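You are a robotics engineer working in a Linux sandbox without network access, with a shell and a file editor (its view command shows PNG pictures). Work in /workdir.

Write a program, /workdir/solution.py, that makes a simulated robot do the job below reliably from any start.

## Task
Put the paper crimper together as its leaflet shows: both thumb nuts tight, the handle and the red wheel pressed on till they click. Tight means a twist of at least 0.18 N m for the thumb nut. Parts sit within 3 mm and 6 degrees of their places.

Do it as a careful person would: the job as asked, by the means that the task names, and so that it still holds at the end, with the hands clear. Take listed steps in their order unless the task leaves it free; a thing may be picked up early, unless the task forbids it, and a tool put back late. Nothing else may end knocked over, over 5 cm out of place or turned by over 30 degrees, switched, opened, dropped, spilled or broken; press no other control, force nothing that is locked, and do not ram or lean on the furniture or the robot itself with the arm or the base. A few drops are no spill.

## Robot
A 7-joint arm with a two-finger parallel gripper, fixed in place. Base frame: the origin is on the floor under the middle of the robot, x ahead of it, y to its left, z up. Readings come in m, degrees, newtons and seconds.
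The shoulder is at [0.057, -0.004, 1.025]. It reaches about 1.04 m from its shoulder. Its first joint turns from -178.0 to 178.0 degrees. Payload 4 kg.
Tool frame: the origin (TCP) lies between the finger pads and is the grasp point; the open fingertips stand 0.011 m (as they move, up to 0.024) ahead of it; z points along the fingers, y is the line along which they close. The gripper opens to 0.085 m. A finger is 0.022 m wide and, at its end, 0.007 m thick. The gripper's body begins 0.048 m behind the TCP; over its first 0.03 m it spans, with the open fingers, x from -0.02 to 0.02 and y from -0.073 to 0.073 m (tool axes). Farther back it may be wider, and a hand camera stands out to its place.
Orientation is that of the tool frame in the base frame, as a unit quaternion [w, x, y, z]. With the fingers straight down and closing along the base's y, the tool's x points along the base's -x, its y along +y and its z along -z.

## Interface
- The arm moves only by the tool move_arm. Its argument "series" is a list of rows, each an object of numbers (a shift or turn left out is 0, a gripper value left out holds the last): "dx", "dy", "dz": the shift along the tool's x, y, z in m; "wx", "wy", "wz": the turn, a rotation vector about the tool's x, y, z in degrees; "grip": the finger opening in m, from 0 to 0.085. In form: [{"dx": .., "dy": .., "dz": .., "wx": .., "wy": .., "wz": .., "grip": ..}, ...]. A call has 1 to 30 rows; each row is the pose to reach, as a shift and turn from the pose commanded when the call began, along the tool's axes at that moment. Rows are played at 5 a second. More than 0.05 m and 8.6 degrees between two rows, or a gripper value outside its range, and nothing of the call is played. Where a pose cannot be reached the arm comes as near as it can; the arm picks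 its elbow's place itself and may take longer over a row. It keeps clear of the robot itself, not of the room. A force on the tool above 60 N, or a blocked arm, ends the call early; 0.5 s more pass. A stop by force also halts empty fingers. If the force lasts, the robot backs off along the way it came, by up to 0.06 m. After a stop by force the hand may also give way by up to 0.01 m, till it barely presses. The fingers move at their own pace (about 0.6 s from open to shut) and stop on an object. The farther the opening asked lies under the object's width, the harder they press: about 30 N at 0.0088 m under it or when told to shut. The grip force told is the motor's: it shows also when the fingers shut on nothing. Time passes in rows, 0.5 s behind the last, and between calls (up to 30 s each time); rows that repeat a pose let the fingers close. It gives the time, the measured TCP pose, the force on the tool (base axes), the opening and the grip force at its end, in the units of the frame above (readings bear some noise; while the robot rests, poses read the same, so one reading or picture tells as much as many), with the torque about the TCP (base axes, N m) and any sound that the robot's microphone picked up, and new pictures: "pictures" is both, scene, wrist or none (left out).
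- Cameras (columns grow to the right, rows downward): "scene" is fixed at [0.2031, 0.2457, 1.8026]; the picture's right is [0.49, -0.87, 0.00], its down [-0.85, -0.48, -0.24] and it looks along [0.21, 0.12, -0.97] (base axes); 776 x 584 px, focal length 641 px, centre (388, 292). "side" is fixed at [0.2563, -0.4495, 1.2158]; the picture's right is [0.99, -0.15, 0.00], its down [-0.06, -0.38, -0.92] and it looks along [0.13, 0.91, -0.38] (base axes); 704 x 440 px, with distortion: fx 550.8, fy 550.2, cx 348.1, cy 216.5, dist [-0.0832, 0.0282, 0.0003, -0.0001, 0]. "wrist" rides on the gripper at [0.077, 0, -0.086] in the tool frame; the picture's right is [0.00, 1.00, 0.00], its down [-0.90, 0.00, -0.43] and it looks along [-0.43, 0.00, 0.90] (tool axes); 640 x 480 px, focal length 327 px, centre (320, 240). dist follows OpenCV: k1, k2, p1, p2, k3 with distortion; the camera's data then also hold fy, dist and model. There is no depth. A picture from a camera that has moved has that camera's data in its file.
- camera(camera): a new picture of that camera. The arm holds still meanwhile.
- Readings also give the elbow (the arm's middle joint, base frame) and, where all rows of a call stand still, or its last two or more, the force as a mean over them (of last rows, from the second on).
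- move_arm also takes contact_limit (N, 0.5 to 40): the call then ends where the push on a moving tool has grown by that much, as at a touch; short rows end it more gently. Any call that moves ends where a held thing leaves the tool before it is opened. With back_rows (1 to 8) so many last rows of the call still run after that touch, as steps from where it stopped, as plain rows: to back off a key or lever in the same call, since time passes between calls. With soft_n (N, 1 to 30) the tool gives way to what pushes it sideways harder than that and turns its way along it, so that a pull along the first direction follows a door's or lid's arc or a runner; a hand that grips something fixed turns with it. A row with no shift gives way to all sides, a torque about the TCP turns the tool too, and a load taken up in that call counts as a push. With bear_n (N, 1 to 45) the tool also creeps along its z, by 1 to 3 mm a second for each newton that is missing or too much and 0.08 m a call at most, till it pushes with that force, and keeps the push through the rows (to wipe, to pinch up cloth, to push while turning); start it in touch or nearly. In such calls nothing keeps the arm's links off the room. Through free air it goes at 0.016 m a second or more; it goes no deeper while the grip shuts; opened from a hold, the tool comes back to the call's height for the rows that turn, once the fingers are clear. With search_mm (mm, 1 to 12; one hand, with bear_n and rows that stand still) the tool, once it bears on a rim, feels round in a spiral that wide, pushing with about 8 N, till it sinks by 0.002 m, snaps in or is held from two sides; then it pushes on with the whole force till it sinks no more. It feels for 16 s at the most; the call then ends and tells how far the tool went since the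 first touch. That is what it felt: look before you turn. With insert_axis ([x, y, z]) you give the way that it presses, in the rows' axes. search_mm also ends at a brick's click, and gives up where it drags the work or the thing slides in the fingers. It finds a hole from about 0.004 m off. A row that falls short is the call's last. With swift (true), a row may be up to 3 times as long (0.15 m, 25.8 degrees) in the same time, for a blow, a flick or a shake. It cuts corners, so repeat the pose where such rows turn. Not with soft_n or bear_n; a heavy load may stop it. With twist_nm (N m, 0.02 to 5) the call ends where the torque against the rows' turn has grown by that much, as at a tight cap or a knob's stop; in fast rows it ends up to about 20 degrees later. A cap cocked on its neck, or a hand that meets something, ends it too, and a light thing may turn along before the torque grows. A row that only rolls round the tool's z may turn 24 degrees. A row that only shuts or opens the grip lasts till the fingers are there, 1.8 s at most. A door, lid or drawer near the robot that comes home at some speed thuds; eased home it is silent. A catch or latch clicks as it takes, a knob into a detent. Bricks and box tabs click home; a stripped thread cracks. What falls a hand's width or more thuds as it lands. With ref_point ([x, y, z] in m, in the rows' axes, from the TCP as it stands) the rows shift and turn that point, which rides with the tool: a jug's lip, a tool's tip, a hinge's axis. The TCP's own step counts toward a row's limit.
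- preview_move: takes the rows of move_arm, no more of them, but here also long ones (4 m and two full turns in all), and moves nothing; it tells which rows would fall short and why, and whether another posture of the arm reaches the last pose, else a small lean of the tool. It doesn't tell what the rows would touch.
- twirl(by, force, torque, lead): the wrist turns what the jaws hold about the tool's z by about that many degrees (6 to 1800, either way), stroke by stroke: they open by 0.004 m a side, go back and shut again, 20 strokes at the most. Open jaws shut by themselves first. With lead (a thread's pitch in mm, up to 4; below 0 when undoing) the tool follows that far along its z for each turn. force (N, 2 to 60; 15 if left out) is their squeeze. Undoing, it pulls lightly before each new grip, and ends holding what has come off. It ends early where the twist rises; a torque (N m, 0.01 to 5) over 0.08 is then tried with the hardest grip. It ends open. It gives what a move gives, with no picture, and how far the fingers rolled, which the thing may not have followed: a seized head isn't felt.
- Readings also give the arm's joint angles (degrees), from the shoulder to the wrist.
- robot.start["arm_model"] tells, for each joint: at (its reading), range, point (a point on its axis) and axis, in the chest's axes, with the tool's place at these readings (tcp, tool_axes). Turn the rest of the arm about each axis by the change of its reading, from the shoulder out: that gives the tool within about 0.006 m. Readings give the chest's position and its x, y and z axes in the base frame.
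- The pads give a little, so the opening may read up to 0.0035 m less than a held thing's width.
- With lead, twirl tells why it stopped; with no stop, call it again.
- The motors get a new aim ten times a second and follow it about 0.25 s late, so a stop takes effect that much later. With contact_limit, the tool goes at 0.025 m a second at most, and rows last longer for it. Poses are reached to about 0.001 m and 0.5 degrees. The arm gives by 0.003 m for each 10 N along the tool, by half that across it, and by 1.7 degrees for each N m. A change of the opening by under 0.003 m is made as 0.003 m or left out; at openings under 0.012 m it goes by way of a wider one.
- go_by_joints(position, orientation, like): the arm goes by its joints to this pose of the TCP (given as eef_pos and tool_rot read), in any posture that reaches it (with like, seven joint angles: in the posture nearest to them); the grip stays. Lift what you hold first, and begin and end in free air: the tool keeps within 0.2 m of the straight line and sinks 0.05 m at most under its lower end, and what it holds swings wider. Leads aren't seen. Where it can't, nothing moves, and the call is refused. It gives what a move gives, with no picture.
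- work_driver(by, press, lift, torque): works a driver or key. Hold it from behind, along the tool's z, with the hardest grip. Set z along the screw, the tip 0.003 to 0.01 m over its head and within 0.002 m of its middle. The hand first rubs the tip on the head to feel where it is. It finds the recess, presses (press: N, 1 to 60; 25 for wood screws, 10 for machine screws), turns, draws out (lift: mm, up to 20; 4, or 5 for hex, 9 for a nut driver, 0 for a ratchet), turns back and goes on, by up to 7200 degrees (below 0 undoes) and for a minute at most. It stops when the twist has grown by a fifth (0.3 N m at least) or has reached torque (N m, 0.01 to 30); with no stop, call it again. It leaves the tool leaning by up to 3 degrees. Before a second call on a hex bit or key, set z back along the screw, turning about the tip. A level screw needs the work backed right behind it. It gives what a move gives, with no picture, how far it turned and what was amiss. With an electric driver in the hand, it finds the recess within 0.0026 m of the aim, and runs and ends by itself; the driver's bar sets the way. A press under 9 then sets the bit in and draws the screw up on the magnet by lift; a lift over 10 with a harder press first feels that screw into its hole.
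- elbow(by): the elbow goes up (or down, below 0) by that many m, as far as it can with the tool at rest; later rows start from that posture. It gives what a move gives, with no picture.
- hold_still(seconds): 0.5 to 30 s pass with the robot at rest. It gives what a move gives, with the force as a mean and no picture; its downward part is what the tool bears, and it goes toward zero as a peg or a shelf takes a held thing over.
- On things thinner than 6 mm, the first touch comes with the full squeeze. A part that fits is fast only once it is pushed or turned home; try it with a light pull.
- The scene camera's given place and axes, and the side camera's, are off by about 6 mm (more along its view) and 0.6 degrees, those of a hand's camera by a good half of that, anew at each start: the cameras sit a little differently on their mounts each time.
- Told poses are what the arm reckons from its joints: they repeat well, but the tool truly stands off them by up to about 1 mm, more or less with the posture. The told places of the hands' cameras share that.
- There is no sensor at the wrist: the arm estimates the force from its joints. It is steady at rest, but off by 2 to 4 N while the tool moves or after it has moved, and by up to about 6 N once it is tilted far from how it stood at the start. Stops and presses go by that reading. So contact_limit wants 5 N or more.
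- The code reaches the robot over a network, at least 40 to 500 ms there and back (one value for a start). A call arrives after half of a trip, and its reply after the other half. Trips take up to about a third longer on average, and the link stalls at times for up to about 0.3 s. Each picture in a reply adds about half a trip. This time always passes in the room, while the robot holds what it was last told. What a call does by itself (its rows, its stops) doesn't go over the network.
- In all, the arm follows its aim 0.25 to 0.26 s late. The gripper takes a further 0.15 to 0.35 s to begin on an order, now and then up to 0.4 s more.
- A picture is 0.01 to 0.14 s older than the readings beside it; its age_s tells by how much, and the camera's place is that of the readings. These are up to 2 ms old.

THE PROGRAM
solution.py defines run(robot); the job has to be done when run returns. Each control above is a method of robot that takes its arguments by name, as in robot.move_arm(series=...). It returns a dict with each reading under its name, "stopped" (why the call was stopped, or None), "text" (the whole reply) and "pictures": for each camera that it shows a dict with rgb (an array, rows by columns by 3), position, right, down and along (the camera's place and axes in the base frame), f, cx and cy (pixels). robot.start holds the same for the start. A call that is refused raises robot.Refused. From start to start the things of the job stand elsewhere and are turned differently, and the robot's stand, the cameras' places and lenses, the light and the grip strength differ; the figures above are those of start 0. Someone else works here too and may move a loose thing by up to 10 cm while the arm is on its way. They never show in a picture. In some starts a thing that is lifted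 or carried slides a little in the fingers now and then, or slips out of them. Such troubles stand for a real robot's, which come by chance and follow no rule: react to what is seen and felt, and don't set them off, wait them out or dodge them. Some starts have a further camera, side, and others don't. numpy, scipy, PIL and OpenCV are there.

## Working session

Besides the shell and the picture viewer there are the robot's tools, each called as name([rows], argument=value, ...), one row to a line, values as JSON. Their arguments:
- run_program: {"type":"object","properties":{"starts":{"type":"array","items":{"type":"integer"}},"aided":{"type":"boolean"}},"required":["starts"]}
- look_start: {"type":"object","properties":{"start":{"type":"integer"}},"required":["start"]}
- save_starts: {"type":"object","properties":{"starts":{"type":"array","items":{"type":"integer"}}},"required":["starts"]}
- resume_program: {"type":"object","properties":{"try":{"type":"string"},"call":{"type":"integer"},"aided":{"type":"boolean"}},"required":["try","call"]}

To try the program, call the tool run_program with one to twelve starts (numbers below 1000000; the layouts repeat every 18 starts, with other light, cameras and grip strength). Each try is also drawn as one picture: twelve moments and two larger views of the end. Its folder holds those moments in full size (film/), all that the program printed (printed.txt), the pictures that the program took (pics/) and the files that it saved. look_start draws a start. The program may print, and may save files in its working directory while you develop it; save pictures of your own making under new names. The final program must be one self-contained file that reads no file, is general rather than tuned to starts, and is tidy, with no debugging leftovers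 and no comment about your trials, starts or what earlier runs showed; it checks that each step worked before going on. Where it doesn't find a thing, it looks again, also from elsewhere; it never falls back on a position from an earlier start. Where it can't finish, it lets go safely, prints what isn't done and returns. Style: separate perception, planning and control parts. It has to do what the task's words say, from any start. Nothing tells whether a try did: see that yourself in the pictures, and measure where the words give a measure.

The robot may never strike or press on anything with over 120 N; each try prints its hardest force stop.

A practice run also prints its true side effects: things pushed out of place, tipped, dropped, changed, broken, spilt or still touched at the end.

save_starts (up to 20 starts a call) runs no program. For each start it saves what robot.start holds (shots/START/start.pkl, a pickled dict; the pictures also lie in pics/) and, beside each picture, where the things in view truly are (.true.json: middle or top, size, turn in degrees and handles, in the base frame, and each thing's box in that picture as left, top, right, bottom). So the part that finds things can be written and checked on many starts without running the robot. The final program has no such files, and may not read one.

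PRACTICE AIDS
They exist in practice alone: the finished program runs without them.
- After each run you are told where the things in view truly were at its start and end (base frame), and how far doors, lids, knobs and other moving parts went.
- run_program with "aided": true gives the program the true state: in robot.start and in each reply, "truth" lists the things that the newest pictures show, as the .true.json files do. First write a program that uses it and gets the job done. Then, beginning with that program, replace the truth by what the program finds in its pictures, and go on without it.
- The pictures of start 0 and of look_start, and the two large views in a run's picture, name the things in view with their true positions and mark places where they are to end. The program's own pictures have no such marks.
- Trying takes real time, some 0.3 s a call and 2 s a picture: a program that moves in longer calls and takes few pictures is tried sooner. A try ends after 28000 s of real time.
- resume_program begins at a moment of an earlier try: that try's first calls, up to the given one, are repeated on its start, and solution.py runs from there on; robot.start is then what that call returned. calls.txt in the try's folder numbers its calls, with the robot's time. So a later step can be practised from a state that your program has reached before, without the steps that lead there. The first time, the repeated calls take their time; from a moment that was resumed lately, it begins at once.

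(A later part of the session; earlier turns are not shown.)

```bash
cd /workdir; cat p/4_planning.py p/5_control.py
```

```text
# ======================================================================================================================
# Planning
# ======================================================================================================================

SHOULDER = np.array([0.06, 0, 1.025])
UPPER_ARM, FOREARM, WRIST_TO_TCP = 0.4208, 0.3144, 0.3095
REACH = 0.727
LOOKOUT_HEIGHT = 1.1
REGRIP_COST = 2.5
PROP_ANGLE = 75
CORNER_HOLDS = [(2, 3, 1.5), (5, 7, 1.5), (1.5, 7, 2.5)]  # bite and offset from the pads' middle in mm, and cost
FINGERS_DOWN = turn(Y, 180)


def joint_angles(tool):
    """The joints' angles for a tool pose, with the elbow upright."""
    wrist = tool.p - WRIST_TO_TCP * tool.R[:, 2] - SHOULDER
    span = min(np.linalg.norm(wrist), REACH)
    base = np.arctan2(wrist[1], wrist[0])
    elbow = np.arccos(np.clip((span ** 2 - UPPER_ARM ** 2 - FOREARM ** 2) / (2 * UPPER_ARM * FOREARM), -1, 1))
    shoulder = (np.arctan2(np.hypot(*wrist[:2]), wrist[2])
                - np.arctan2(FOREARM * np.sin(elbow), UPPER_ARM + FOREARM * np.cos(elbow)))
    cb, sb, cp, sp = np.cos(base), np.sin(base), np.cos(shoulder + elbow), np.sin(shoulder + elbow)
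    rest = np.array([[cb * cp, sb * cp, -sp], [-sb, cb, 0], [cb * sp, sb * sp, cp]]) @ tool.R
    return np.degrees([base, shoulder, 0, elbow, -np.arctan2(rest[1, 2], rest[0, 2]),
                       np.arccos(np.clip(rest[2, 2], -1, 1)), -np.arctan2(-rest[2, 1], rest[2, 0])])


def attitude(q):
    """The tool's rotation at these joint angles."""
    return turn(Z, q[0]) @ turn(Y, q[1] + q[3]) @ turn(Z, -q[4]) @ turn(Y, q[5]) @ turn(Z, 180 - q[6])


def stretch(tool):
    return np.linalg.norm(tool.p - WRIST_TO_TCP * tool.R[:, 2] - SHOULDER)


def lean(tool):
    return np.degrees(np.arccos(np.clip(-tool.R[2, 2], -1, 1)))


def strain(tool):
    """How awkward a pose is for the arm: 0 when it is easy, infinite when it is beyond it."""
    if lean(tool) > 67 or stretch(tool) > REACH:
        return np.inf
    q = np.abs(joint_angles(tool))
    if q[3] > 141 or not 12 < q[5] < 111 or q[4] > 120 or q[6] > 166:
        return np.inf
    return (2 * ramp(stretch(tool), 0.69, REACH) + ramp(q[3], 122, 141) + 2 * ramp(-q[5], -28, -10) + ramp(q[5], 100, 111)
            + 3 * ramp(q[4], 70, 120) + 1.5 * ramp(q[6], 125, 166) + 0.2 * q[6] / 180)


def within_reach(tool):
    """The pose, drawn in toward the shoulder as far as the arm's length asks."""
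    wrist = tool.p - WRIST_TO_TCP * tool.R[:, 2] - SHOULDER
    excess = np.hypot(*wrist[:2]) - np.sqrt(max((REACH + 2 * MM) ** 2 - wrist[2] ** 2, 0.01))
    return tool.shifted(-max(excess, 0) * unit(wrist * (1, 1, 0)))


class Obstacles:
    """The things that the hand has to keep clear of, as points on their surfaces."""
    CELL = 0.005

    def __init__(self, scene, but=None):
        things = scene.things(but) + [scene.leaflet()] if scene.frame else []
        spacings = [(12 if thing.kind is LEAFLET else 5 if thing.kind in TRAYS else 3) * MM for thing in things]
        self.clouds = [SHOULDER[None]] + [t.pose @ t.kind.bulk.skin(spacing) for t, spacing in zip(things, spacings)]
        self.middles = np.array([(cloud.min(0) + cloud.max(0)) / 2 for cloud in self.clouds])
        self.radii = np.array([np.linalg.norm(np.ptp(cloud, axis=0)) / 2 for cloud in self.clouds])

    def plus(self, thing):
        """These obstacles and one more."""
        more = copy.copy(self)
        more.clouds = self.clouds + [thing.pose @ thing.kind.shape.skin(3 * MM)]
        more.middles, more.radii = np.vstack([self.middles, thing.centre]), np.r_[self.radii, thing.kind.shape.radius]
        return more

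    def clearance(self, shape, pose, enough):
        """How far a shape at a pose stays from the obstacles and the bench; no more than enough is told."""
        corners = pose @ shape.corners
        low, high = corners.min(0) - enough, corners.max(0) + enough
        gaps = np.linalg.norm(self.middles - np.clip(self.middles, low, high), axis=1)
        least = min(enough, corners[:, 2].min() - BENCH)
        for index in np.flatnonzero(gaps < self.radii):
            cloud = self.clouds[index]
            near = cloud[((cloud > low) & (cloud < high)).all(1)]
            if len(near):
                least = min(least, shape.distance(pose.inv() @ near).min())
        return least

    def crowding(self, tool, gap):
        """How cramped the hand is at a pose: 0 with room to spare, infinite when it might touch."""
        cost = 0
        for shape, (least, enough) in zip(hand_shapes(round(gap / MM)), ((1.2, 3), (2.5, 6), (6, 15))):
            room = self.clearance(shape, tool, enough * MM) / MM
            if room < least:
                return np.inf
            cost += ramp(-room, -enough, -least)
        return cost

    def heights(self, margin):
        """A map of the highest point within a margin of each cell, over 2.4 m round the robot."""
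        points = np.vstack(self.clouds)
        tops = np.full((480, 480), BENCH, np.float32)
        np.maximum.at(tops, self.cells(points), points[:, 2])
        return cv2.dilate(tops, np.ones((2 * int(margin / self.CELL) + 1,) * 2, np.uint8))

    def cells(self, points):
        return tuple(np.clip(np.round(points[..., axis] / self.CELL).astype(int) + 240, 0, 479) for axis in (0, 1))


def lookout(azimuth, roll):
    """A pose high over the bench, with the wrist camera looking outward and the last joint on the side of roll."""
    joints = np.array([azimuth, 0, 0, 90, 0, 90, np.copysign(140, roll)])
    return Pose(turn(Z, azimuth) @ (0.42, 0, LOOKOUT_HEIGHT), attitude(joints))


def route(start, roll, goal, obstacles, gap, load=None):
    """Waypoints from one pose to another, over the obstacles, with the wrist turning as its joints allow. roll is
    the last joint's angle at the start, and load the held thing, in the tool frame."""
    points = np.vstack([shape.skin(0.012) for shape in hand_shapes(round(gap / MM))]
                       + ([load.pose @ load.kind.shape.skin(0.008)] if load else []))
    tops, steps = obstacles.heights(0.02), np.linspace(0, 1, 31)
    first, last = joint_angles(start), joint_angles(goal)
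    first[6] += 360 * round((roll - first[6]) / 360)
    poses = [Pose(start.p + t * (goal.p - start.p), attitude(first + t * (last - first))) for t in steps]
    poses[0], poses[-1] = start, goal
    lift = np.zeros(len(steps))
    for _ in range(2):
        lifted = [within_reach(pose.shifted(up * Z)) @ points for pose, up in zip(poses, lift)]
        lift = roof(np.maximum(lift + [(tops[obstacles.cells(p)] - p[:, 2]).max() + 0.018 for p in lifted], 0))
    return [start] + [within_reach(pose.shifted(up * Z)) for pose, up in zip(poses, lift)] + [goal]


def roof(values):
    """The lowest line over the values that has no dip."""
    top, at = values.copy(), np.arange(len(values))
    for i, j in itertools.combinations(at, 2):
        top[i:j + 1] = np.maximum(top[i:j + 1], np.interp(at[i:j + 1], (i, j), (values[i], values[j])))
    return top


def viewpoint(target, distance, roll, obstacles, heading=None):
    """An easy tool pose from which the wrist camera has a target clear of the fingers, along a heading if given."""
    options = []
    for yaw in range(0, 360, 15) if heading is None else heading + np.arange(-45, 46, 15):
        for tilt in (0, -15, 15, -30, 30):
            R = turn(Z, yaw) @ turn(Y, -tilt) @ FINGERS_DOWN
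            pose = Pose(target - R @ (CAMERA_MOUNT @ (distance * (Z - 0.17 * Y))), R)
            detour = abs(joint_angles(pose)[6] - roll) / 120 if heading is None else abs(yaw - heading) / 20
            options.append((strain(pose) + abs(tilt) / 15 + detour, pose))
    for cost, pose in sorted(options, key=lambda option: option[0]):
        if cost < np.inf and obstacles.crowding(pose.shifted(-0.02 * Z), FULL_OPENING) < 1:
            return pose
    return None


class Grasp:
    """How a part is moved: by which grip, with the tool where in the part's own frame, from which pose to which
    (each as the twin that suits the hand), and with what opening the fingers come up to it. A direct grasp takes it
    to its seat; a guided one takes up a part that is already on its way in; one that props the part on its end
    also tells the flat pose that it is then lowered to."""

    def __init__(self, grip, hand, source, target, back, gap, cost):
        self.grip, self.hand, self.source, self.target = grip, hand, source, target
        self.back, self.gap, self.cost = back, gap, cost
        self.direct, self.guided, self.flat = True, False, None


@lru_cache(maxsize=None)
def hand_poses(kind, cornered):
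    """Every way to hold a part: the grip, the tool's pose in the part's frame, and a cost. The pads' corners let a
    leaning hand get at a low part."""
    ways = []
    for grip in kind.grips:
        across = np.roll(grip.closing, 1)
        rolled_alike = kind.axis is not None and abs(kind.axis @ grip.closing) > 0.5
        holds = [(bite, 0, 0.5 * rank) for rank, bite in enumerate(grip.bites)]
        if cornered:
            holds += [(bite * MM, side * aside * MM, cost) for bite, aside, cost in CORNER_HOLDS for side in SIDES]
        for side, angle in itertools.product(SIDES, [0] if rolled_alike else range(0, 360, 15)):
            y, z = side * grip.closing, turn(grip.closing, angle) @ across
            R = np.c_[np.cross(y, z), y, z]
            ways += [(grip, Pose(grip.centre + R @ (aside, 0, bite - fingertip(grip.width)), R), grip.cost + cost)
                     for bite, aside, cost in holds]
    return ways


class Station:
    """One end of a move: a part's pose there, what is round it, where the hand comes from, and the tool poses
    that have been tried before. A part that is propped up there is then laid over to another station."""

    def __init__(self, thing, obstacles, back, upright=False, tried=(), then=None):
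        self.kind, self.back, self.upright, self.then = thing.kind, back, upright, then or self
        self.tried = [tool for tool in tried if np.linalg.norm(tool.p - thing.centre) < 0.06]
        self.others, self.obstacles = obstacles, obstacles.plus(thing)
        self.twins = [thing.kind.turned(thing.pose, thing.pose.R @ twin) for twin in thing.kind.twins()]
        self.ups = np.array([twin.R[2] for twin in self.twins])
        self.steady = thing.kind.axis is None or abs(thing.pose.R[2] @ thing.kind.axis) > 0.9
        self.options, self.best = lru_cache(None)(self.options), lru_cache(None)(self.best)

    def options(self, hand):
        """The twins that the arm can serve with the hand placed so on the part, with their costs, easiest first."""
        options = []
        for index in np.flatnonzero(self.ups @ hand.R[:, 2] < (-0.995 if self.upright else -0.2)):
            tool = self.twins[index] @ hand
            repeats = sum(np.less(tool.distance(other), (5 * MM, 10)).all() for other in self.tried)
            cost = strain(tool) + 1.2 * (lean(tool) / 30) ** 1.5 + 1.5 * repeats
            if cost < np.inf and strain(tool.shifted(self.back)) < np.inf:
                options.append((cost, self.twins[index]))
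        return sorted(options, key=lambda option: option[0])

    def best(self, hand, grip, plays):
        """The cheapest of the options that leaves the hand room and has nothing else between the fingers: its cost,
        its twin, and the fingers' opening."""
        best, pads = (np.inf, None, None), hand_shapes(round(grip.width / MM))[0]
        for (cost, twin), (rank, play) in itertools.product(self.options(hand), enumerate(plays)):
            tool, gap = twin @ hand, min(grip.width + 2 * play, FULL_OPENING)
            cost += 0.4 * rank
            for back, opening in ((0, grip.width + 6 * MM), (0, gap), (0.3, gap), (0.6, gap), (1, gap)):
                if cost < best[0]:
                    cost += self.obstacles.crowding(tool.shifted(back * self.back), opening) * (0.5 if back == 0 else 0.1)
            if cost < best[0] and self.others.clearance(pads, tool, MM) >= MM:
                best = (cost, twin, gap)
        return best


def plan_grasp(source, target, cornered=False):
    """The best grasp that takes a part from one station to another, or None."""
    candidates = []
    for grip, hand, cost in hand_poses(source.kind, cornered and not target.upright):
        picks = source.options(hand)
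        places = picks and target.options(hand)
        if places:
            candidates.append((cost + picks[0][0] + places[0][0], cost, grip, hand))
    best = None
    for least, cost, grip, hand in sorted(candidates, key=lambda candidate: candidate[0]):
        if best and least >= best.cost:
            break
        pick_cost, pick, gap = source.best(hand, grip, (9 * MM, 5 * MM))
        if pick_cost < np.inf:
            place_cost, place, _ = target.best(hand, grip, (4 * MM,))
            if cost + pick_cost + place_cost < (best.cost if best else np.inf):
                best = Grasp(grip, hand, pick, place, source.back, gap, cost + pick_cost + place_cost)
    return best


def loose_station(scene, thing):
    obstacles = Obstacles(scene, but=thing)
    top = obstacles.heights(0.01)[obstacles.cells(thing.pose @ thing.kind.shape.skin(0.008))].max()
    return Station(thing, obstacles, max(0.04, top + 0.015 - thing.foot) * Z, tried=scene.gripped)


def seat_station(scene, seat, leaving, short):
    frame = scene.frame.pose
    part = Thing(seat.kind, frame @ seat.pose.shifted(-short * seat.way))
    back = -(seat.travel + 0.015) * frame.R @ seat.way
    return Station(part, Obstacles(scene, but=leaving), back, upright=seat.kind is NUT)


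def spare_poses(scene, kind, obstacles, rests, count):
    """For each way that a part may lie, its poses at a count of clear and handy spots on and between the trays."""
    between = Pose(np.mean([tray.pose.p for tray in scene.trays or [scene.frame]], axis=0), scene.frame.pose.R)
    areas = [(tray.pose, BENCH + TRAY_FLOOR) for tray in scene.trays] + [(between, BENCH)]
    spots = np.array([(x, y, floor) for pose, floor in areas for x, y, _ in pose @ grid(0.1 * X, 0.1 * Y, 0.02)])
    tops = [obstacles.heights(margin) for margin in (0.005, 0.02, 0.045)]
    for rest, yaw in [(rest, yaw) for rest in rests for yaw in kind.yaws(rest, 45)]:
        lying = kind.resting(rest, yaw, np.zeros(3), 0)
        cells = obstacles.cells(spots + (lying @ kind.shape.skin(0.008))[:, None])
        touching, near, far = (top[cells].max(0) > spots[:, 2] + 3 * MM for top in tops)
        costs = 1.0 * near + 0.06 * far + 0.1 * (spots[:, 2] == BENCH) + np.abs(np.hypot(*spots.T[:2]) - 0.55)
        costs[touching] = np.inf
        for _ in range(count):
            if costs.min() < np.inf:
                spot = spots[costs.argmin()]
                costs[np.linalg.norm(spots - spot, axis=1) < 0.07] = np.inf
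                yield lying.shifted(spot)


def spare_stations(scene, thing, count):
    """The ways to lay a part down for a new grip, each at a count of spots. A plate that lies on its back is turned
    over by way of one end."""
    kind, obstacles = thing.kind, Obstacles(scene, but=thing)

    def stations(rests, spots):
        return [Station(Thing(kind, pose), obstacles, 0.04 * Z) for pose in spare_poses(scene, kind, obstacles, rests, spots)]

    def propped(flat, side):
        end = Pose(side * kind.shape.corners[:, 0].max() * X)
        pose = flat.twins[0] @ end @ Pose(R=turn(Y, side * PROP_ANGLE)) @ end.inv()
        return Station(Thing(kind, pose), obstacles, 0.04 * Z, then=flat)

    if kind in (TABLE, BRIDGE) and thing.pose.R[2, 2] < -0.5:
        return stations([UPSIDE_DOWN], 4) + [propped(flat, side) for flat in stations([LEVEL], count) for side in SIDES]
    return stations(kind.rests, count)


def laying_over(tool, load):
    """The tool poses that lower a load, propped on one end, nearly onto its face. The load swings between the pads,
    and once it is under way the hand comes upright."""
    part = tool @ load.pose
    foot = min(part @ load.kind.shape.corners, key=lambda corner: corner[2])
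    pivot = part @ load.grasp.grip.centre
    lowering, righting = (Rotation.from_matrix(swing(a, b)) for a, b in ((part.R[:, 2], Z), (tool.R[:, 2], -Z)))
    turns = [(lowering ** share, righting ** ramp(share, 0.3, 0.9)) for share in np.linspace(0.1, 0.9, 9)]
    return [Pose(foot + lowered.apply(pivot - foot) + righted.apply(tool.p - pivot), righted.as_matrix() @ tool.R)
            for lowered, righted in turns]


def plan_push(scene, thing, seat):
    """The grasp that takes a part which stands in its guide all the way home, or None."""
    station = seat_station(scene, seat, thing, 0)
    grasp = plan_grasp(station, station)
    if grasp:
        grasp.source, grasp.target, grasp.guided = seat.kind.nearest_twin(thing.pose, grasp.source), grasp.source, True
    return grasp


def variety(ranked):
    """Of stops with their costs, cheapest first, the first few for each way that the part lies there."""
    rests = [tuple(stop.twins[0].R[2].round()) for _, stop in ranked]
    return [entry for index, entry in enumerate(ranked) if rests[:index].count(rests[index]) < 4]


def plan_chain(source, goal, stops, cornered):
    """The first grasp of the best way from one station to another: directly, or by way of up to three stops."""
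    best, ahead = plan_grasp(source, goal, cornered), [(0, goal)]
    for usable, good_enough in (([stop for stop in stops if stop.steady], 4.6 * REGRIP_COST), (stops, np.inf), (stops, 0)):
        legs = [(plan_grasp(stop.then, station, cornered), cost, stop) for stop in usable for cost, station in ahead]
        ahead = sorted(((cost + leg.cost + REGRIP_COST, stop) for leg, cost, stop in legs if leg), key=lambda a: a[0])
        for cost, stop in ahead:
            first = plan_grasp(source, stop, cornered) if not best or cost < best.cost else None
            if first and (not best or cost + first.cost < best.cost):
                best, first.cost, first.direct = first, cost + first.cost, False
                first.flat = None if stop.then is stop else stop.then.twins[0]
        if best and best.cost < good_enough:
            break
        ahead = [(0, goal)] + variety(ahead)
    return best


def plan_move(scene, thing, seat, regrips):
    """The first grasp of the best way to bring a part to its seat, with new grips on the way if they are allowed."""
    best = scene.in_guide(seat, thing) and plan_push(scene, thing, seat)
    if best:
        return best
    source, goal = loose_station(scene, thing), seat_station(scene, seat, thing, seat.short)
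    best = plan_grasp(source, goal)
    if not regrips or best and best.cost < 2 * REGRIP_COST:
        return best
    best = plan_chain(source, goal, spare_stations(scene, thing, 1), cornered=False)
    if best and best.cost < 7 * REGRIP_COST:
        return best
    return plan_chain(source, goal, spare_stations(scene, thing, 3), cornered=True) or best


def hover_pose(grasp, kind, obstacles):
    """The pose over a grasp, or a little aside, from which the wrist camera has most of the part in its picture."""
    above = (grasp.source @ grasp.hand).shifted(grasp.back)
    shifts = [aside * unit(above.R[:, 0] * (1, 1, 0)) + up * Z for aside in (0, 0.04, 0.08) for up in 0.03 * np.arange(1, 5)]
    poses = [within_reach(above.shifted(shift)) for shift in shifts]

    def cut_off(tool):
        points = ((tool @ CAMERA_MOUNT).inv() @ grasp.source) @ kind.shape.skin(0.008)
        return (np.abs(points[:, :2]) > points[:, 2:] * (0.88, 0.63)).any(1).mean()

    clear = [tool for tool in poses[4:] if strain(tool) + obstacles.crowding(tool, grasp.gap) < np.inf]
    return min(poses[:4] + clear, key=cut_off)

# ======================================================================================================================
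# Control
# ======================================================================================================================

ROWS_A_SECOND = 5


class Setback(Exception):
    """A step went wrong in a way that another attempt may mend."""


def paced(waypoints, stride):
    """Poses along the waypoints, one for each row, that start and end gently."""
    legs = [max(shift / stride, twist / 8) for shift, twist in map(Pose.distance, waypoints[1:], waypoints)]
    marks = np.r_[0, np.cumsum(legs)]
    count = int(np.ceil(marks[-1])) + 2
    speeds = np.minimum(3, np.minimum(np.arange(1, count + 1), np.arange(count, 0, -1)))
    poses = []
    for mark in np.cumsum(speeds) / speeds.sum() * marks[-1]:
        leg = min(np.searchsorted(marks, mark, side="right"), len(legs)) - 1
        share = (mark - marks[leg]) / max(legs[leg], 1e-9)
        poses.append(waypoints[leg].nudged(share * waypoints[leg + 1].offset_from(waypoints[leg])))
    return poses


class Arm:
    """The arm, its fingers, its camera, the part that it holds, and whether that part has been fastened."""

    def __init__(self, robot):
        self.robot, self.mount, self.load, self.fastened, self.bias = robot, CAMERA_MOUNT, None, False, np.zeros(3)
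        self.read(robot.start)

    def read(self, reply):
        """Takes in a reply's readings. The told pose is refined by the camera's finer data."""
        w, x, y, z = reply["tool_rot"]
        self.reply, self.gap, self.force = reply, reply["opening"], np.array(reply["contact_force"])
        self.tool = Pose(reply["eef_pos"] + self.bias, Rotation.from_quat([x, y, z, w]).as_matrix())
        self.view, self.swivel, self.roll = None, reply["joint angles"][2], reply["joint angles"][6]
        for sound in re.findall(r"snap|click|pop", str(reply.get("heard"))):
            self.fastened = sound != "pop"
        if "wrist" in (reply.get("pictures") or {}):
            self.take(reply["pictures"]["wrist"])
        return reply

    def take(self, picture):
        self.view = View(picture, self.mount, self.gap)
        self.tool, self.bias = self.view.tool, self.view.tool.p - self.reply["eef_pos"]

    def overhead(self):
        """The fixed camera's view."""
        return View(self.robot.camera(camera="scene")["pictures"]["scene"])

    def look(self):
        """The wrist camera's view from where the arm stands."""
        if self.view is None:
            self.take(self.robot.camera(camera="wrist")["pictures"]["wrist"])
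        return self.view

    def holding(self):
        return self.load is not None and self.gap > self.load.width - 5 * MM

    def play(self, poses, gap=None, look=False, **options):
        """Plays poses as rows, in as many calls as it takes; tells what stopped the arm, if anything did."""
        origin = self.tool
        for first in range(0, len(poses), 30):
            rows = []
            for pose in poses[first:first + 30]:
                step = (origin.inv() @ pose).offset_from(Pose())
                rows.append(dict(zip(("dx", "dy", "dz", "wx", "wy", "wz"), np.r_[step[:3], np.degrees(step[3:])].tolist())))
            if gap is not None:
                rows[0]["grip"] = float(np.clip(gap, 0, FULL_OPENING))
            if look and first + 30 >= len(poses):
                options["pictures"] = "wrist"
            reply = self.read(self.robot.move_arm(series=rows, **options))
            if self.load and not self.holding():
                raise Setback(f"the {self.load.kind.name} left the fingers")
            if reply["stopped"] or "out of reach" in reply["text"]:
                return reply["stopped"] or "out of reach"
            origin = poses[first + len(rows) - 1]
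        return None

    def follow(self, waypoints, gap=None, look=False, stride=0.044):
        """Moves through free air."""
        poses = paced([self.tool] + waypoints, stride)
        stop = self.play(poses + poses[-1:] * look, gap, look)
        if stop and self.tool.distance(waypoints[-1])[0] > 0.006:
            raise Setback(f"the arm stopped short ({stop})")

    def change_posture(self, goal, joints):
        """Goes to a pose by the joints, in the posture nearest to the given angles."""
        x, y, z, w = Rotation.from_matrix(goal.R).as_quat().tolist()
        self.read(self.robot.go_by_joints(position=goal.p.tolist(), orientation=[w, x, y, z], like=joints.tolist()))
        log("posture", self.reply["joint angles"], joints, self.tool.distance(goal))

    def feel(self, legs, limit, look=False):
        """Moves straight to each leg's pose at its speed; tells whether the push on the tool grew by the limit."""
        poses = [self.tool]
        for goal, speed in legs:
            start, (shift, twist) = poses[-1], goal.distance(poses[-1])
            count = int(np.ceil(max(shift * ROWS_A_SECOND / speed, twist / 4, 1)))
            poses += [start.nudged(goal.offset_from(start) * (k + 1) / count) for k in range(count)]
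        return self.play(poses[1:], look=look, contact_limit=limit) is not None

    def grip(self, gap, look=False):
        self.play([self.tool] * 2, gap, look)

    def let_go(self, back, look=False):
        """Opens the fingers a little and draws the hand back."""
        gap, self.load = (self.load.width + 8 * MM if self.holding() else None), None
        self.play([self.tool] * 2 + paced([self.tool, within_reach(self.tool.shifted(back))], 0.025), gap, look)

    def shove(self, by):
        self.play([self.tool.shifted(by * share) for share in (1 / 3, 2 / 3, 1)])

    def press(self, way, depth, force):
        """Pushes along a way, harder step by step, till a click, the depth or the force is reached; then eases off."""
        start, idle, aimed = self.tool.p, self.force, 0
        while not self.fastened and (idle - self.force) @ way < force and (self.tool.p - start) @ way < depth and aimed < 0.04:
            self.shove(3 * MM * way)
            aimed += 3 * MM
            log("press", aimed, (self.tool.p - start) * 1e3, self.force - idle, self.gap)
        self.shove(((self.tool.p - start) @ way - aimed) * way)

    def grope(self, way):
        """Feels round in a spiral for the hole or pin that the held part has missed, and pushes it in."""
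        self.play([self.tool] * 3, bear_n=10, search_mm=4, insert_axis=(way @ self.tool.R).tolist())
        log("grope", self.reply.get("the tool went since the first touch"), self.force)

    def twirl(self, degrees, torque):
        """Screws the nut between the fingers on, or off; tells whether the torque was reached."""
        lead = np.sign(degrees) * THREAD_PITCH_MM
        stop = self.read(self.robot.twirl(by=degrees, lead=float(lead), torque=torque))["stopped"]
        log("twirl", self.tool.p * 1e3, self.gap, self.reply.get("fingers rolled"), self.force)
        if stop and "nothing" in stop:
            raise Setback("the nut isn't between the fingers")
        return bool(stop) and "torque asked" in stop
```

```bash
cd /workdir; cat p/6_job.py; cat dev/wrap.py dev/build.py v/ed.py
```

```text
# ======================================================================================================================
# The job
# ======================================================================================================================

ATTEMPTS = 8
SURE = 0.68
NUT_TORQUE = 0.3
PRESS_FORCE = 36
OTHER_SPOTS = [(0, -0.08, 0), (0.17, 0.03, 0), (-0.17, 0.03, 0), (0.25, -0.15, 0), (0.42, 0, 0), (-0.35, -0.1, 0)]


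class Job:
    def __init__(self, robot):
        self.arm, self.scene, self.troubles = Arm(robot), Scene(), (Setback, robot.Refused)

    # ---- getting about

    def travel(self, goal, gap=None, look=True):
        arm = self.arm
        waypoints = route(arm.tool, arm.roll, goal, Obstacles(self.scene), max(gap or 0, arm.gap), arm.load)
        arm.follow(waypoints[1:], gap, look, stride=0.03 if arm.load else 0.044)
        log("travel", np.array(self.arm.reply["joint angles"]), joint_angles(goal), np.array(self.arm.tool.distance(goal)) * (1e3, 1))

    def raise_elbow(self):
        """Brings an elbow that stands far to one side upright, as the planning takes it to be."""
        arm = self.arm
        if abs(arm.swivel) > 60:
            arm.follow([within_reach(arm.tool.shifted(max(LOOKOUT_HEIGHT - arm.tool.p[2], 0.01) * Z))])
            goal = lookout(joint_angles(arm.tool)[0], arm.roll)
            arm.change_posture(goal, joint_angles(goal))

    def look_at(self, target, distance, heading=None):
        """The view of a target from an easy pose, at least so far off; the present view where there is none."""
        for more in (0, 0.04, 0.08):
            pose = viewpoint(target, distance + more, self.arm.roll, Obstacles(self.scene), heading)
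            if pose is not None:
                self.travel(pose, FULL_OPENING)
                break
        return self.arm.look()

    def look_round(self, target, distance, angles=(-60, 60)):
        """Views of a target from several sides, beginning with the side that the wrist is turned to."""
        inward = np.degrees(np.arctan2(*(SHOULDER - target)[1::-1]))
        return [self.look_at(target, distance, inward + angle) for angle in np.copysign(1, self.arm.roll) * np.array(angles)]

    def look_at_seat(self, seat):
        return self.look_round((self.scene.frame.pose @ seat.pose).p, 0.22)

    # ---- finding things

    def sight_frame(self):
        """The frame's rough pose, from the fixed camera or the wrist's, with the arm swung aside if need be."""
        middle = np.array([0.3, 0.1, BENCH])
        for azimuth in (None, -45, 0, 45, 90):
            if azimuth is not None:
                self.travel(lookout(azimuth, self.arm.roll), FULL_OPENING)
            for camera in (self.arm.overhead, self.arm.look):
                pose = find_frame(camera(), middle, 0.7, self.scene.seated)
                if pose:
                    return pose
        raise Setback("the frame wasn't found")

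    def survey(self):
        """Measures the frame's pose and the camera's place on the hand, and finds the trays and the loose parts."""
        arm, scene = self.arm, self.scene
        self.raise_elbow()
        for lost in (scene.frame is None, True):
            if lost:
                scene.place_frame(self.sight_frame())
            views = self.look_round(scene.frame.centre, 0.27, (-90, 0, 90))
            spots = sorted(scene.tray_spots(), key=lambda spot: np.linalg.norm(spot - arm.tool.p))
            views += [self.look_at(spot, 0.36) for spot in spots]
            pose, mount, quality = measure_frame(scene.frame.pose, arm.mount, views, scene.seated)
            log("frame", pose.p * 1e3, pose.yaw, "mount", mount.offset_from(CAMERA_MOUNT) * 1e3, quality)
            if quality > 0.6:
                arm.mount = mount
                scene.place_frame(pose)
                scene.restock([*zip(views[3:], spots), *((view, pose.p) for view in views[:3])])
                for t in self.scene.trays + self.scene.loose: log("  seen", t.kind.name, t.centre * 1e3, round(t.pose.yaw), t.pose.R[2], round(t.quality, 2))
                return
        raise Setback("the frame's pose stays unsure")

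    def inspect(self, kind, place, yaw):
        log("inspect", place * 1e3, yaw)
        if self.scene.missing(kind, SURE):
            self.scene.identify(kind, self.look_round(place, 0.15 + kind.shape.radius), place, yaw)

    def hunt(self, kind, first):
        """Searches for the missing parts of a kind wherever and however they may lie, beginning at a first place."""
        scene, inspected = self.scene, []
        for spot in [first, *(scene.frame.pose @ OTHER_SPOTS), *scene.tray_spots()]:
            if not scene.missing(kind, SURE):
                break
            spot = np.r_[spot[:2], BENCH + 0.02]
            for place, yaw in scene.strays(kind, self.look_round(spot, 0.3), spot):
                if all(np.linalg.norm(place - other) > 0.015 for other in inspected):
                    inspected.append(place)
                    self.inspect(kind, place, yaw)

    def take_stock(self, seat):
        """Looks at everything anew after a setback; a seat's parts that aren't where they lay are searched for."""
        scene, kind, here = self.scene, seat.kind, self.arm.tool.p
        before = [thing.pose for thing in scene.loose if thing.kind is kind]
        self.free_hand()
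        self.survey()
        moved = [t for t in scene.loose if t.kind is kind and all(kind.misfit(t.pose, pose) > 8 * MM for pose in before)]
        scene.loose = [thing for thing in scene.loose if thing not in moved]
        for thing in scene.loose:
            thing.quality = max(thing.quality, SURE * (thing.kind is kind))
        for thing in moved:
            self.inspect(kind, thing.centre, thing.pose.yaw)
        if scene.missing(kind, SURE):
            thing = scene.at_seat(seat, self.look_at_seat(seat))
            log("guide", thing.quality, (thing.pose.p - (scene.frame.pose @ seat.pose).p) * 1e3)
            if thing.quality > 0.55 and scene.is_new(thing):
                scene.note(thing)
        self.hunt(kind, here)

    # ---- picking up

    def choose(self, seat):
        """The loose part that is easiest to bring to a seat, and the grasp for it. One that lies askew goes first."""
        things = [thing for thing in self.scene.loose if thing.kind is seat.kind]
        for regrips in (False, True):
            plans = [(plan_move(self.scene, thing, seat, regrips or bool(thing.views)), thing) for thing in things]
            costs = [grasp.cost + 3 * np.linalg.norm(thing.centre - self.arm.tool.p) - 20 * bool(thing.views)
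                     + 5 * ramp(-thing.quality, -0.7, -0.45) if grasp else np.inf for grasp, thing in plans]
            if min(costs, default=np.inf) < (np.inf if regrips else 2.4 * REGRIP_COST):
                return plans[np.argmin(costs)]
        self.scene.loose = [thing for thing in self.scene.loose if thing not in things]
        self.scene.doubted += things
        raise Setback("it can't be gripped" if things else "it wasn't found")

    def fetch(self, seat):
        """Takes up a part for a seat, once two looks agree on how it lies."""
        for _ in range(4):
            grasp, thing = self.choose(seat)
            log("grasp", grasp.cost, grasp.direct, grasp.guided, "lean", lean(grasp.source @ grasp.hand), lean(grasp.target @ grasp.hand), grasp.grip.width)
            self.travel(hover_pose(grasp, thing.kind, Obstacles(self.scene)), grasp.gap)
            thing = self.scene.confirm(thing, self.arm.look())
            if thing is None:
                raise Setback("it isn't where it was")
            pose = thing.kind.nearest_twin(thing.pose, grasp.source)
            shift, twist = pose.distance(grasp.source)
            log("hover", thing.kind.name, thing.centre * 1e3, thing.quality, shift, twist, len(thing.views))
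            if shift < 6 * MM and twist < 8:
                grasp.source = pose
                return self.pick(thing, grasp)
        raise Setback("its pose stays unsure")

    def reach_for(self, thing, grasp):
        """Lowers the open fingers round a part, and measures it once more from there."""
        arm, kind, above, others = self.arm, thing.kind, self.arm.look(), self.scene.things()
        goal = grasp.source @ grasp.hand
        heights = (arm.tool.p[2] - goal.p[2]) * Z, grasp.back
        arm.follow([within_reach(goal.shifted(up)) for up in heights], stride=0.02)
        arm.feel([(goal, 0.025)], 10, look=True)
        if arm.tool.distance(goal)[0] > 4 * MM:
            raise Setback("the fingers met something")
        pose = fit(kind.shape, grasp.source, [arm.look()], LYING, others, (8, 5, 3, 2))
        log("down", (arm.tool.p - goal.p) * 1e3, (pose.p - grasp.source.p) * 1e3, rate(kind, pose, arm.look(), others))
        if not Outline(kind.shape, pose, arm.look(), others).scant and rate(kind, pose, arm.look(), others) < 0.35:
            raise Setback("it isn't between the fingers")
        if kind.misfit(pose, grasp.source) < 3 * MM:
            tilt = 2 if thing.views else 0.15
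            pose = fit(kind.shape, pose, [above, arm.look()], stiffness((5, 5, 1.5), (tilt, tilt, 5)), others, (3, 2, 2))
        log("both", (pose.p - grasp.source.p) * 1e3)
        thing.pose = grasp.source = kind.nearest_twin(pose, grasp.source)
        goal = grasp.source @ grasp.hand
        if np.greater(arm.tool.distance(goal), (1.3 * MM, 2)).any():
            arm.feel([(goal, 0.015)], 10)

    def pick(self, thing, grasp):
        """Grips a part and lifts it, unless it is to go on into its seat from where it is."""
        arm = self.arm
        self.scene.loose.remove(thing)
        self.scene.gripped.append(grasp.source @ grasp.hand)
        self.reach_for(thing, grasp)
        arm.grip(grasp.grip.width - 12 * MM, look=True)
        log("closed", arm.gap, arm.reply["grasp_force"], arm.force)
        if not -3.5 * MM < arm.gap - grasp.grip.width < 1.8 * MM:
            arm.grip(grasp.gap)
            raise Setback("the grip missed it or caught something else too")
        arm.load = Load(thing, grasp, arm.gap, arm.look(), self.scene.things())
        if not grasp.guided:
            self.draw_out(grasp.back, 0.025, 20)

    def draw_out(self, by, speed, limit):
        """Draws the load clear with a light pull; one that doesn't come is let go."""
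        if self.arm.feel([(within_reach(self.arm.tool.shifted(by)), speed)], limit):
            self.arm.let_go(np.zeros(3))
            raise Setback("it is caught on something")
        self.arm.fastened = False

    def set_down(self, goal, flat=None):
        """Lays the held part down, with the tool at a pose or as near above it as the part lets it come. A part that
        is propped on its end there is then lowered to a flat pose."""
        arm, load = self.arm, self.arm.load
        self.travel(goal.shifted(0.03 * Z), look=False)
        arm.feel([(goal.shifted(-1.5 * MM * Z), 0.015)], 8)
        if flat:
            log("propped", arm.tool.p * 1e3, arm.force)
            arm.feel([(pose, 0.025) for pose in laying_over(arm.tool, load)], 25, look=True)
            log("laid", arm.tool.p * 1e3, arm.force, lean(arm.tool))
        self.scene.note(Thing(load.kind, flat or arm.tool @ load.pose))
        arm.let_go(0.05 * Z)

    # ---- putting in

    def way(self, seat):
        return self.scene.frame.pose.R @ seat.way

    def tool_for(self, seat, back):
        """The tool's pose that holds the load so far back from its seat."""
        load = self.arm.load
        target = seat.kind.nearest_twin(self.scene.aim() @ seat.pose, load.grasp.target)
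        return target.shifted(-back * self.way(seat)) @ load.pose.inv()

    def remaining(self, seat):
        return float((self.tool_for(seat, 0).p - self.arm.tool.p) @ self.way(seat))

    def align(self, seat):
        """Brings the load just before its seat, by the camera's sight of both."""
        arm = self.arm
        for _ in range(4):
            if not arm.load.track(arm.look(), self.scene.things()):
                raise Setback("it has slid too far in the fingers")
            quality = self.scene.track_frame(arm.look(), [Thing(seat.kind, arm.tool @ arm.load.pose)])
            goal = self.tool_for(seat, seat.travel + 5 * MM)
            log("align", self.scene.frame.pose.p * 1e3, self.scene.frame.pose.yaw, quality, (goal.p - arm.tool.p) * 1e3, goal.distance(arm.tool)[1], arm.force)
            if 0 < quality < 0.35:
                raise Setback("the frame isn't where it was")
            if np.less(goal.distance(arm.tool), (1.3 * MM, 1)).all():
                break
            arm.follow([goal], look=True, stride=0.008)

    def enter(self, seat):
        """Slides the load in as far as it goes freely; tells whether it got there, and straight."""
        arm, mouth = self.arm, seat.travel - 4 * MM
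        free = seat.snug + (0 if arm.load.grasp.guided else seat.short)
        legs = [(seat.travel + 5 * MM, 0.003), (mouth, 0.01), (min(free + 5 * MM, mouth), 0.024), (free - MM, 0.012)]
        arm.feel([(self.tool_for(seat, back), speed) for back, speed in legs if back < self.remaining(seat) + 2 * MM],
                 9, look=seat.kind.long)
        log("enter", (self.remaining(seat) - free) * 1e3, arm.force)
        if self.remaining(seat) > free + 3 * MM:
            arm.grope(self.way(seat))
        if seat.kind.long:
            arm.load.track(arm.look(), self.scene.things())
        goal = self.tool_for(seat, np.clip(self.remaining(seat), 0, free))
        misfit = seat.kind.misfit(arm.tool @ arm.load.pose, goal @ arm.load.pose)
        log("entered", misfit * 1e3, (arm.tool.p - goal.p) * 1e3)
        return misfit < (4.5 if seat.kind.long else 3) * MM

    def press_on(self, seat):
        """Presses the load home; tells whether it clicked or else holds against a light pull."""
        arm, way = self.arm, self.way(seat)
        if not arm.fastened:
            arm.press(way, seat.snug + 6 * MM, PRESS_FORCE)
        arm.fastened = arm.fastened or arm.feel([(arm.tool.shifted(-8 * MM * way), 0.01)], 10)
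        return arm.fastened

    def screw_down(self, seat):
        """Screws the nut on till it is tight; where it gets tight too high up, it is eased back and run on again."""
        arm, place = self.arm, (self.scene.frame.pose @ seat.pose).p
        stance = np.r_[arm.tool.p[:2], place[2] + fingertip(arm.gap) + 5.5 * MM]
        arm.load = None
        for _ in range(12):
            if arm.twirl(600, NUT_TORQUE):
                nut = self.scene.at_seat(seat, [arm.look()])
                log("tight", (nut.pose.p[2] - place[2]) * 1e3, nut.quality)
                arm.fastened = nut.pose.p[2] - place[2] < 3 * MM or nut.quality < 0.5
                if arm.fastened:
                    return
                arm.twirl(-360, 2 * NUT_TORQUE)
            arm.feel([(Pose(stance, arm.tool.R), 0.01)], 8)
        raise Setback("it doesn't get tight")

    def insert(self, seat):
        if not self.arm.load.grasp.guided:
            self.travel(self.tool_for(seat, seat.travel + 0.02))
        for _ in range(3):
            if self.remaining(seat) > seat.travel:
                self.align(seat)
            if self.enter(seat):
                if seat.kind is NUT:
                    return self.screw_down(seat)
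                if not seat.snug or self.press_on(seat):
                    return None
            self.draw_out((self.remaining(seat) - seat.travel - 0.012) * self.way(seat), 0.015, 12)
        raise Setback("it doesn't go in")

    def sits_right(self, seat, views):
        self.scene.track_frame(views[-1], [Thing(seat.kind, self.scene.frame.pose @ seat.pose)])
        thing = self.scene.at_seat(seat, views)
        log("seated", thing.quality, self.scene.is_home(seat, thing), (thing.pose.p - (self.scene.frame.pose @ seat.pose).p) * 1e3)
        return thing.quality > 0.4 and self.scene.is_home(seat, thing)

    # ---- the whole

    def mount(self, seat):
        """Brings a part to its seat, with new grips on the way where it needs them, and sees that it sits right."""
        arm, scene = self.arm, self.scene
        for thing in scene.loose:
            if scene.is_home(seat, thing) and (arm.fastened or not seat.snug):
                return scene.loose.remove(thing)
        for _ in range(4):
            self.fetch(seat)
            checkpoint(self, seat.name + " held")
            if arm.load.grasp.direct:
                break
            self.set_down(arm.load.grasp.target @ arm.load.pose.inv(), arm.load.grasp.flat)
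        else:
            raise Setback("it can't be turned the right way")
        self.insert(seat)
        arm.let_go(-(min(seat.travel, 0.02) + 0.025) * self.way(seat), look=True)
        if seat.snug and not arm.fastened:
            raise Setback("it has come loose again")
        if not (self.sits_right(seat, [arm.look()]) or self.sits_right(seat, self.look_at_seat(seat))):
            raise Setback("it doesn't sit right")

    def free_hand(self):
        """Puts back what the hand still holds, if that came from a tray and is free, and lifts the hand."""
        arm = self.arm
        if arm.holding() and not arm.load.grasp.guided:
            self.draw_out(0.02 * Z, 0.025, 15)
            self.set_down(arm.load.grasp.source @ arm.load.grasp.hand)
        else:
            arm.let_go(0.05 * Z)

    def fill(self, seat):
        """Mounts a seat's part, taking stock after each setback; tells whether it is done."""
        self.arm.fastened = False
        for attempt in range(ATTEMPTS):
            try:
                if attempt:
                    self.take_stock(seat)
                elif self.scene.frame is None:
                    self.survey()
                checkpoint(self, seat.name)
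                self.mount(seat)
                return True
            except self.troubles as trouble:
                print(f"{seat.name}: {trouble}")
                log("SETBACK", trouble, self.arm.tool.p * 1e3)
                checkpoint(self, seat.name + " setback")
        return False

    def withdraw(self):
        """Ends with the hand empty and clear of the work."""
        try:
            self.free_hand()
            if self.scene.frame:
                self.look_at(self.scene.frame.centre, 0.3)
        except self.troubles:
            self.arm.let_go(0.05 * Z)

    def work(self):
        for seat in itertools.takewhile(self.fill, SEATS[len(self.scene.seated):]):
            self.scene.seated.append(seat)
        self.withdraw()
        left = [seat.name for seat in SEATS if seat not in self.scene.seated]
        print("Not mounted: " + ", ".join(left) if left else "The crimper is put together.")


def run(robot):
    Job(robot).work()


# ---- development wrapper
import pickle, base64, zlib, time, io, traceback
np.set_printoptions(precision=2, suppress=True, linewidth=200)
_calls = []
def log(*a):
    with open('log.txt', 'a') as f: print('[%d]' % (len(_calls) + _BASE), *[round(x, 4) if isinstance(x, float) else x for x in a], file=f)
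_NAMED = {}
for _i, _o in enumerate([FRAME] + TRAYS + PARTS + SEATS + [g for k in PARTS for g in k.grips]): _NAMED[_i] = _o
def _enc(o):
    for i, n in _NAMED.items():
        if o is n: return ('named', i)
    if isinstance(o, (Pose, Thing, Scene, Grasp, Load)): return ('obj', type(o).__name__, _enc({k: [] if k == 'views' else v for k, v in o.__dict__.items()}))
    if isinstance(o, dict): return ('dict', [(_enc(k), _enc(v)) for k, v in o.items()])
    if isinstance(o, (list, tuple)): return ('list', [_enc(v) for v in o])
    if isinstance(o, np.ndarray): return ('arr', o.tolist())
    if isinstance(o, np.generic): return ('raw', o.item())
    return ('raw', o)
def _dec(e):
    if e[0] == 'named': return _NAMED[e[1]]
    if e[0] == 'obj':
        o = object.__new__(globals()[e[1]]); o.__dict__.update(_dec(e[2])); return o
    if e[0] == 'dict': return {_dec(k): _dec(v) for k, v in e[1]}
    if e[0] == 'list': return [_dec(v) for v in e[1]]
    if e[0] == 'arr': return np.array(e[1])
    return e[1]
_marks = {}
def checkpoint(job, name):
    log('=====', name, job.arm.reply['clock'], job.arm.reply['joint angles'])
    _marks[len(_calls) + _BASE] = (name, _enc([{k: v for k, v in job.__dict__.items() if k not in ('robot', 'arm', 'troubles')}, {k: getattr(job.arm, k) for k in ('mount', 'bias', 'fastened', 'load')}]))
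class _Logged:
    def __init__(s, robot): s._r = robot; s.start = robot.start; s.Refused = robot.Refused
    def __getattr__(s, name):
        def call(**kw):
            try: out = getattr(s._r, name)(**kw)
            except s._r.Refused as e:
                log('REFUSED', name, e); _calls.append((name, kw, str(e))); raise
            _calls.append((name, kw, out))
            t = out['text']
            if out['stopped']: log('STOP', name, out['stopped'][:110])
            for l in t.split('\n'):
                if 'out of reach' in l or 'sound' in l or 'heard' in l or 'click' in l or 'thud' in l: log('  !', l)
            return out
        return call
def _pack(o):
    if isinstance(o, dict): return {k: int(v[::7, ::7].astype(int).sum()) if k == 'rgb' else _pack(v) for k, v in o.items()}
    return o
def run(robot):
    r = _Logged(robot)
    try:
        job = Job(r)
        if _STATE:
            d, a = _dec(_STATE); job.__dict__.update(d); job.arm.__dict__.update(a); job.arm.read(r.start)
        _ENTRY(job)
    except Exception:
        print(traceback.format_exc())
    finally:
        log('end; cpu', time.process_time())
        if type(robot).__name__ != 'Replay':
            pickle.dump(dict(start=_pack(dict(robot.start)), calls=[(n, k, _pack(o if isinstance(o, str) else dict(o))) for n, k, o in _calls], marks=_marks, base=_BASE, state=_STATE), open('log.pkl', 'wb'))
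"build.py [try call] [entry-file]: development build of solution.py"
import sys,glob,pickle
a=sys.argv[1:]; state=None; base=0; entry='_ENTRY = lambda job: job.work()\n'
if a and a[-1].endswith('.py'): entry=open(a.pop()).read()
if a:
    d=glob.glob('/workdir/runs/%03d_start%s'%(int(a[0].split('_')[0]),(a[0].split('_')+['*'])[1]))[0]; L=pickle.load(open(d+'/log.pkl','rb')); base=int(a[1])
    k=max(m for m in L['marks'] if m<=base); print('resume',d,base,L['marks'][k][0],k); state=L['marks'][k][1]
src=''.join(open(f).read() for f in sorted(glob.glob('/workdir/p/[1-9]*.py')))
open('/workdir/solution.py','w').write(src+open('/workdir/dev/wrap.py').read()+f'_STATE = {state!r}\n_BASE = {base}\n'+entry)
def sub(f,a,b,n=1):
    f={'G':'1_geometry','K':'2_kit','P':'3_perception','L':'4_planning','C':'5_control','J':'6_job'}.get(f,f); f=f if '/' in f else '/workdir/p/%s.py'%f
    s=open(f).read(); assert s.count(a)>=1,(f,a); assert n==0 or s.count(a)==1,(s.count(a),a); open(f,'w').write(s.replace(a,b))
def between(f,a,b,new):
    f={'G':'1_geometry','K':'2_kit','P':'3_perception','L':'4_planning','C':'5_control','J':'6_job'}[f]; f='/workdir/p/%s.py'%f
    s=open(f).read(); i=s.index(a); j=s.index(b,i) if b else len(s); open(f,'w').write(s[:i]+new+s[j:])
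```

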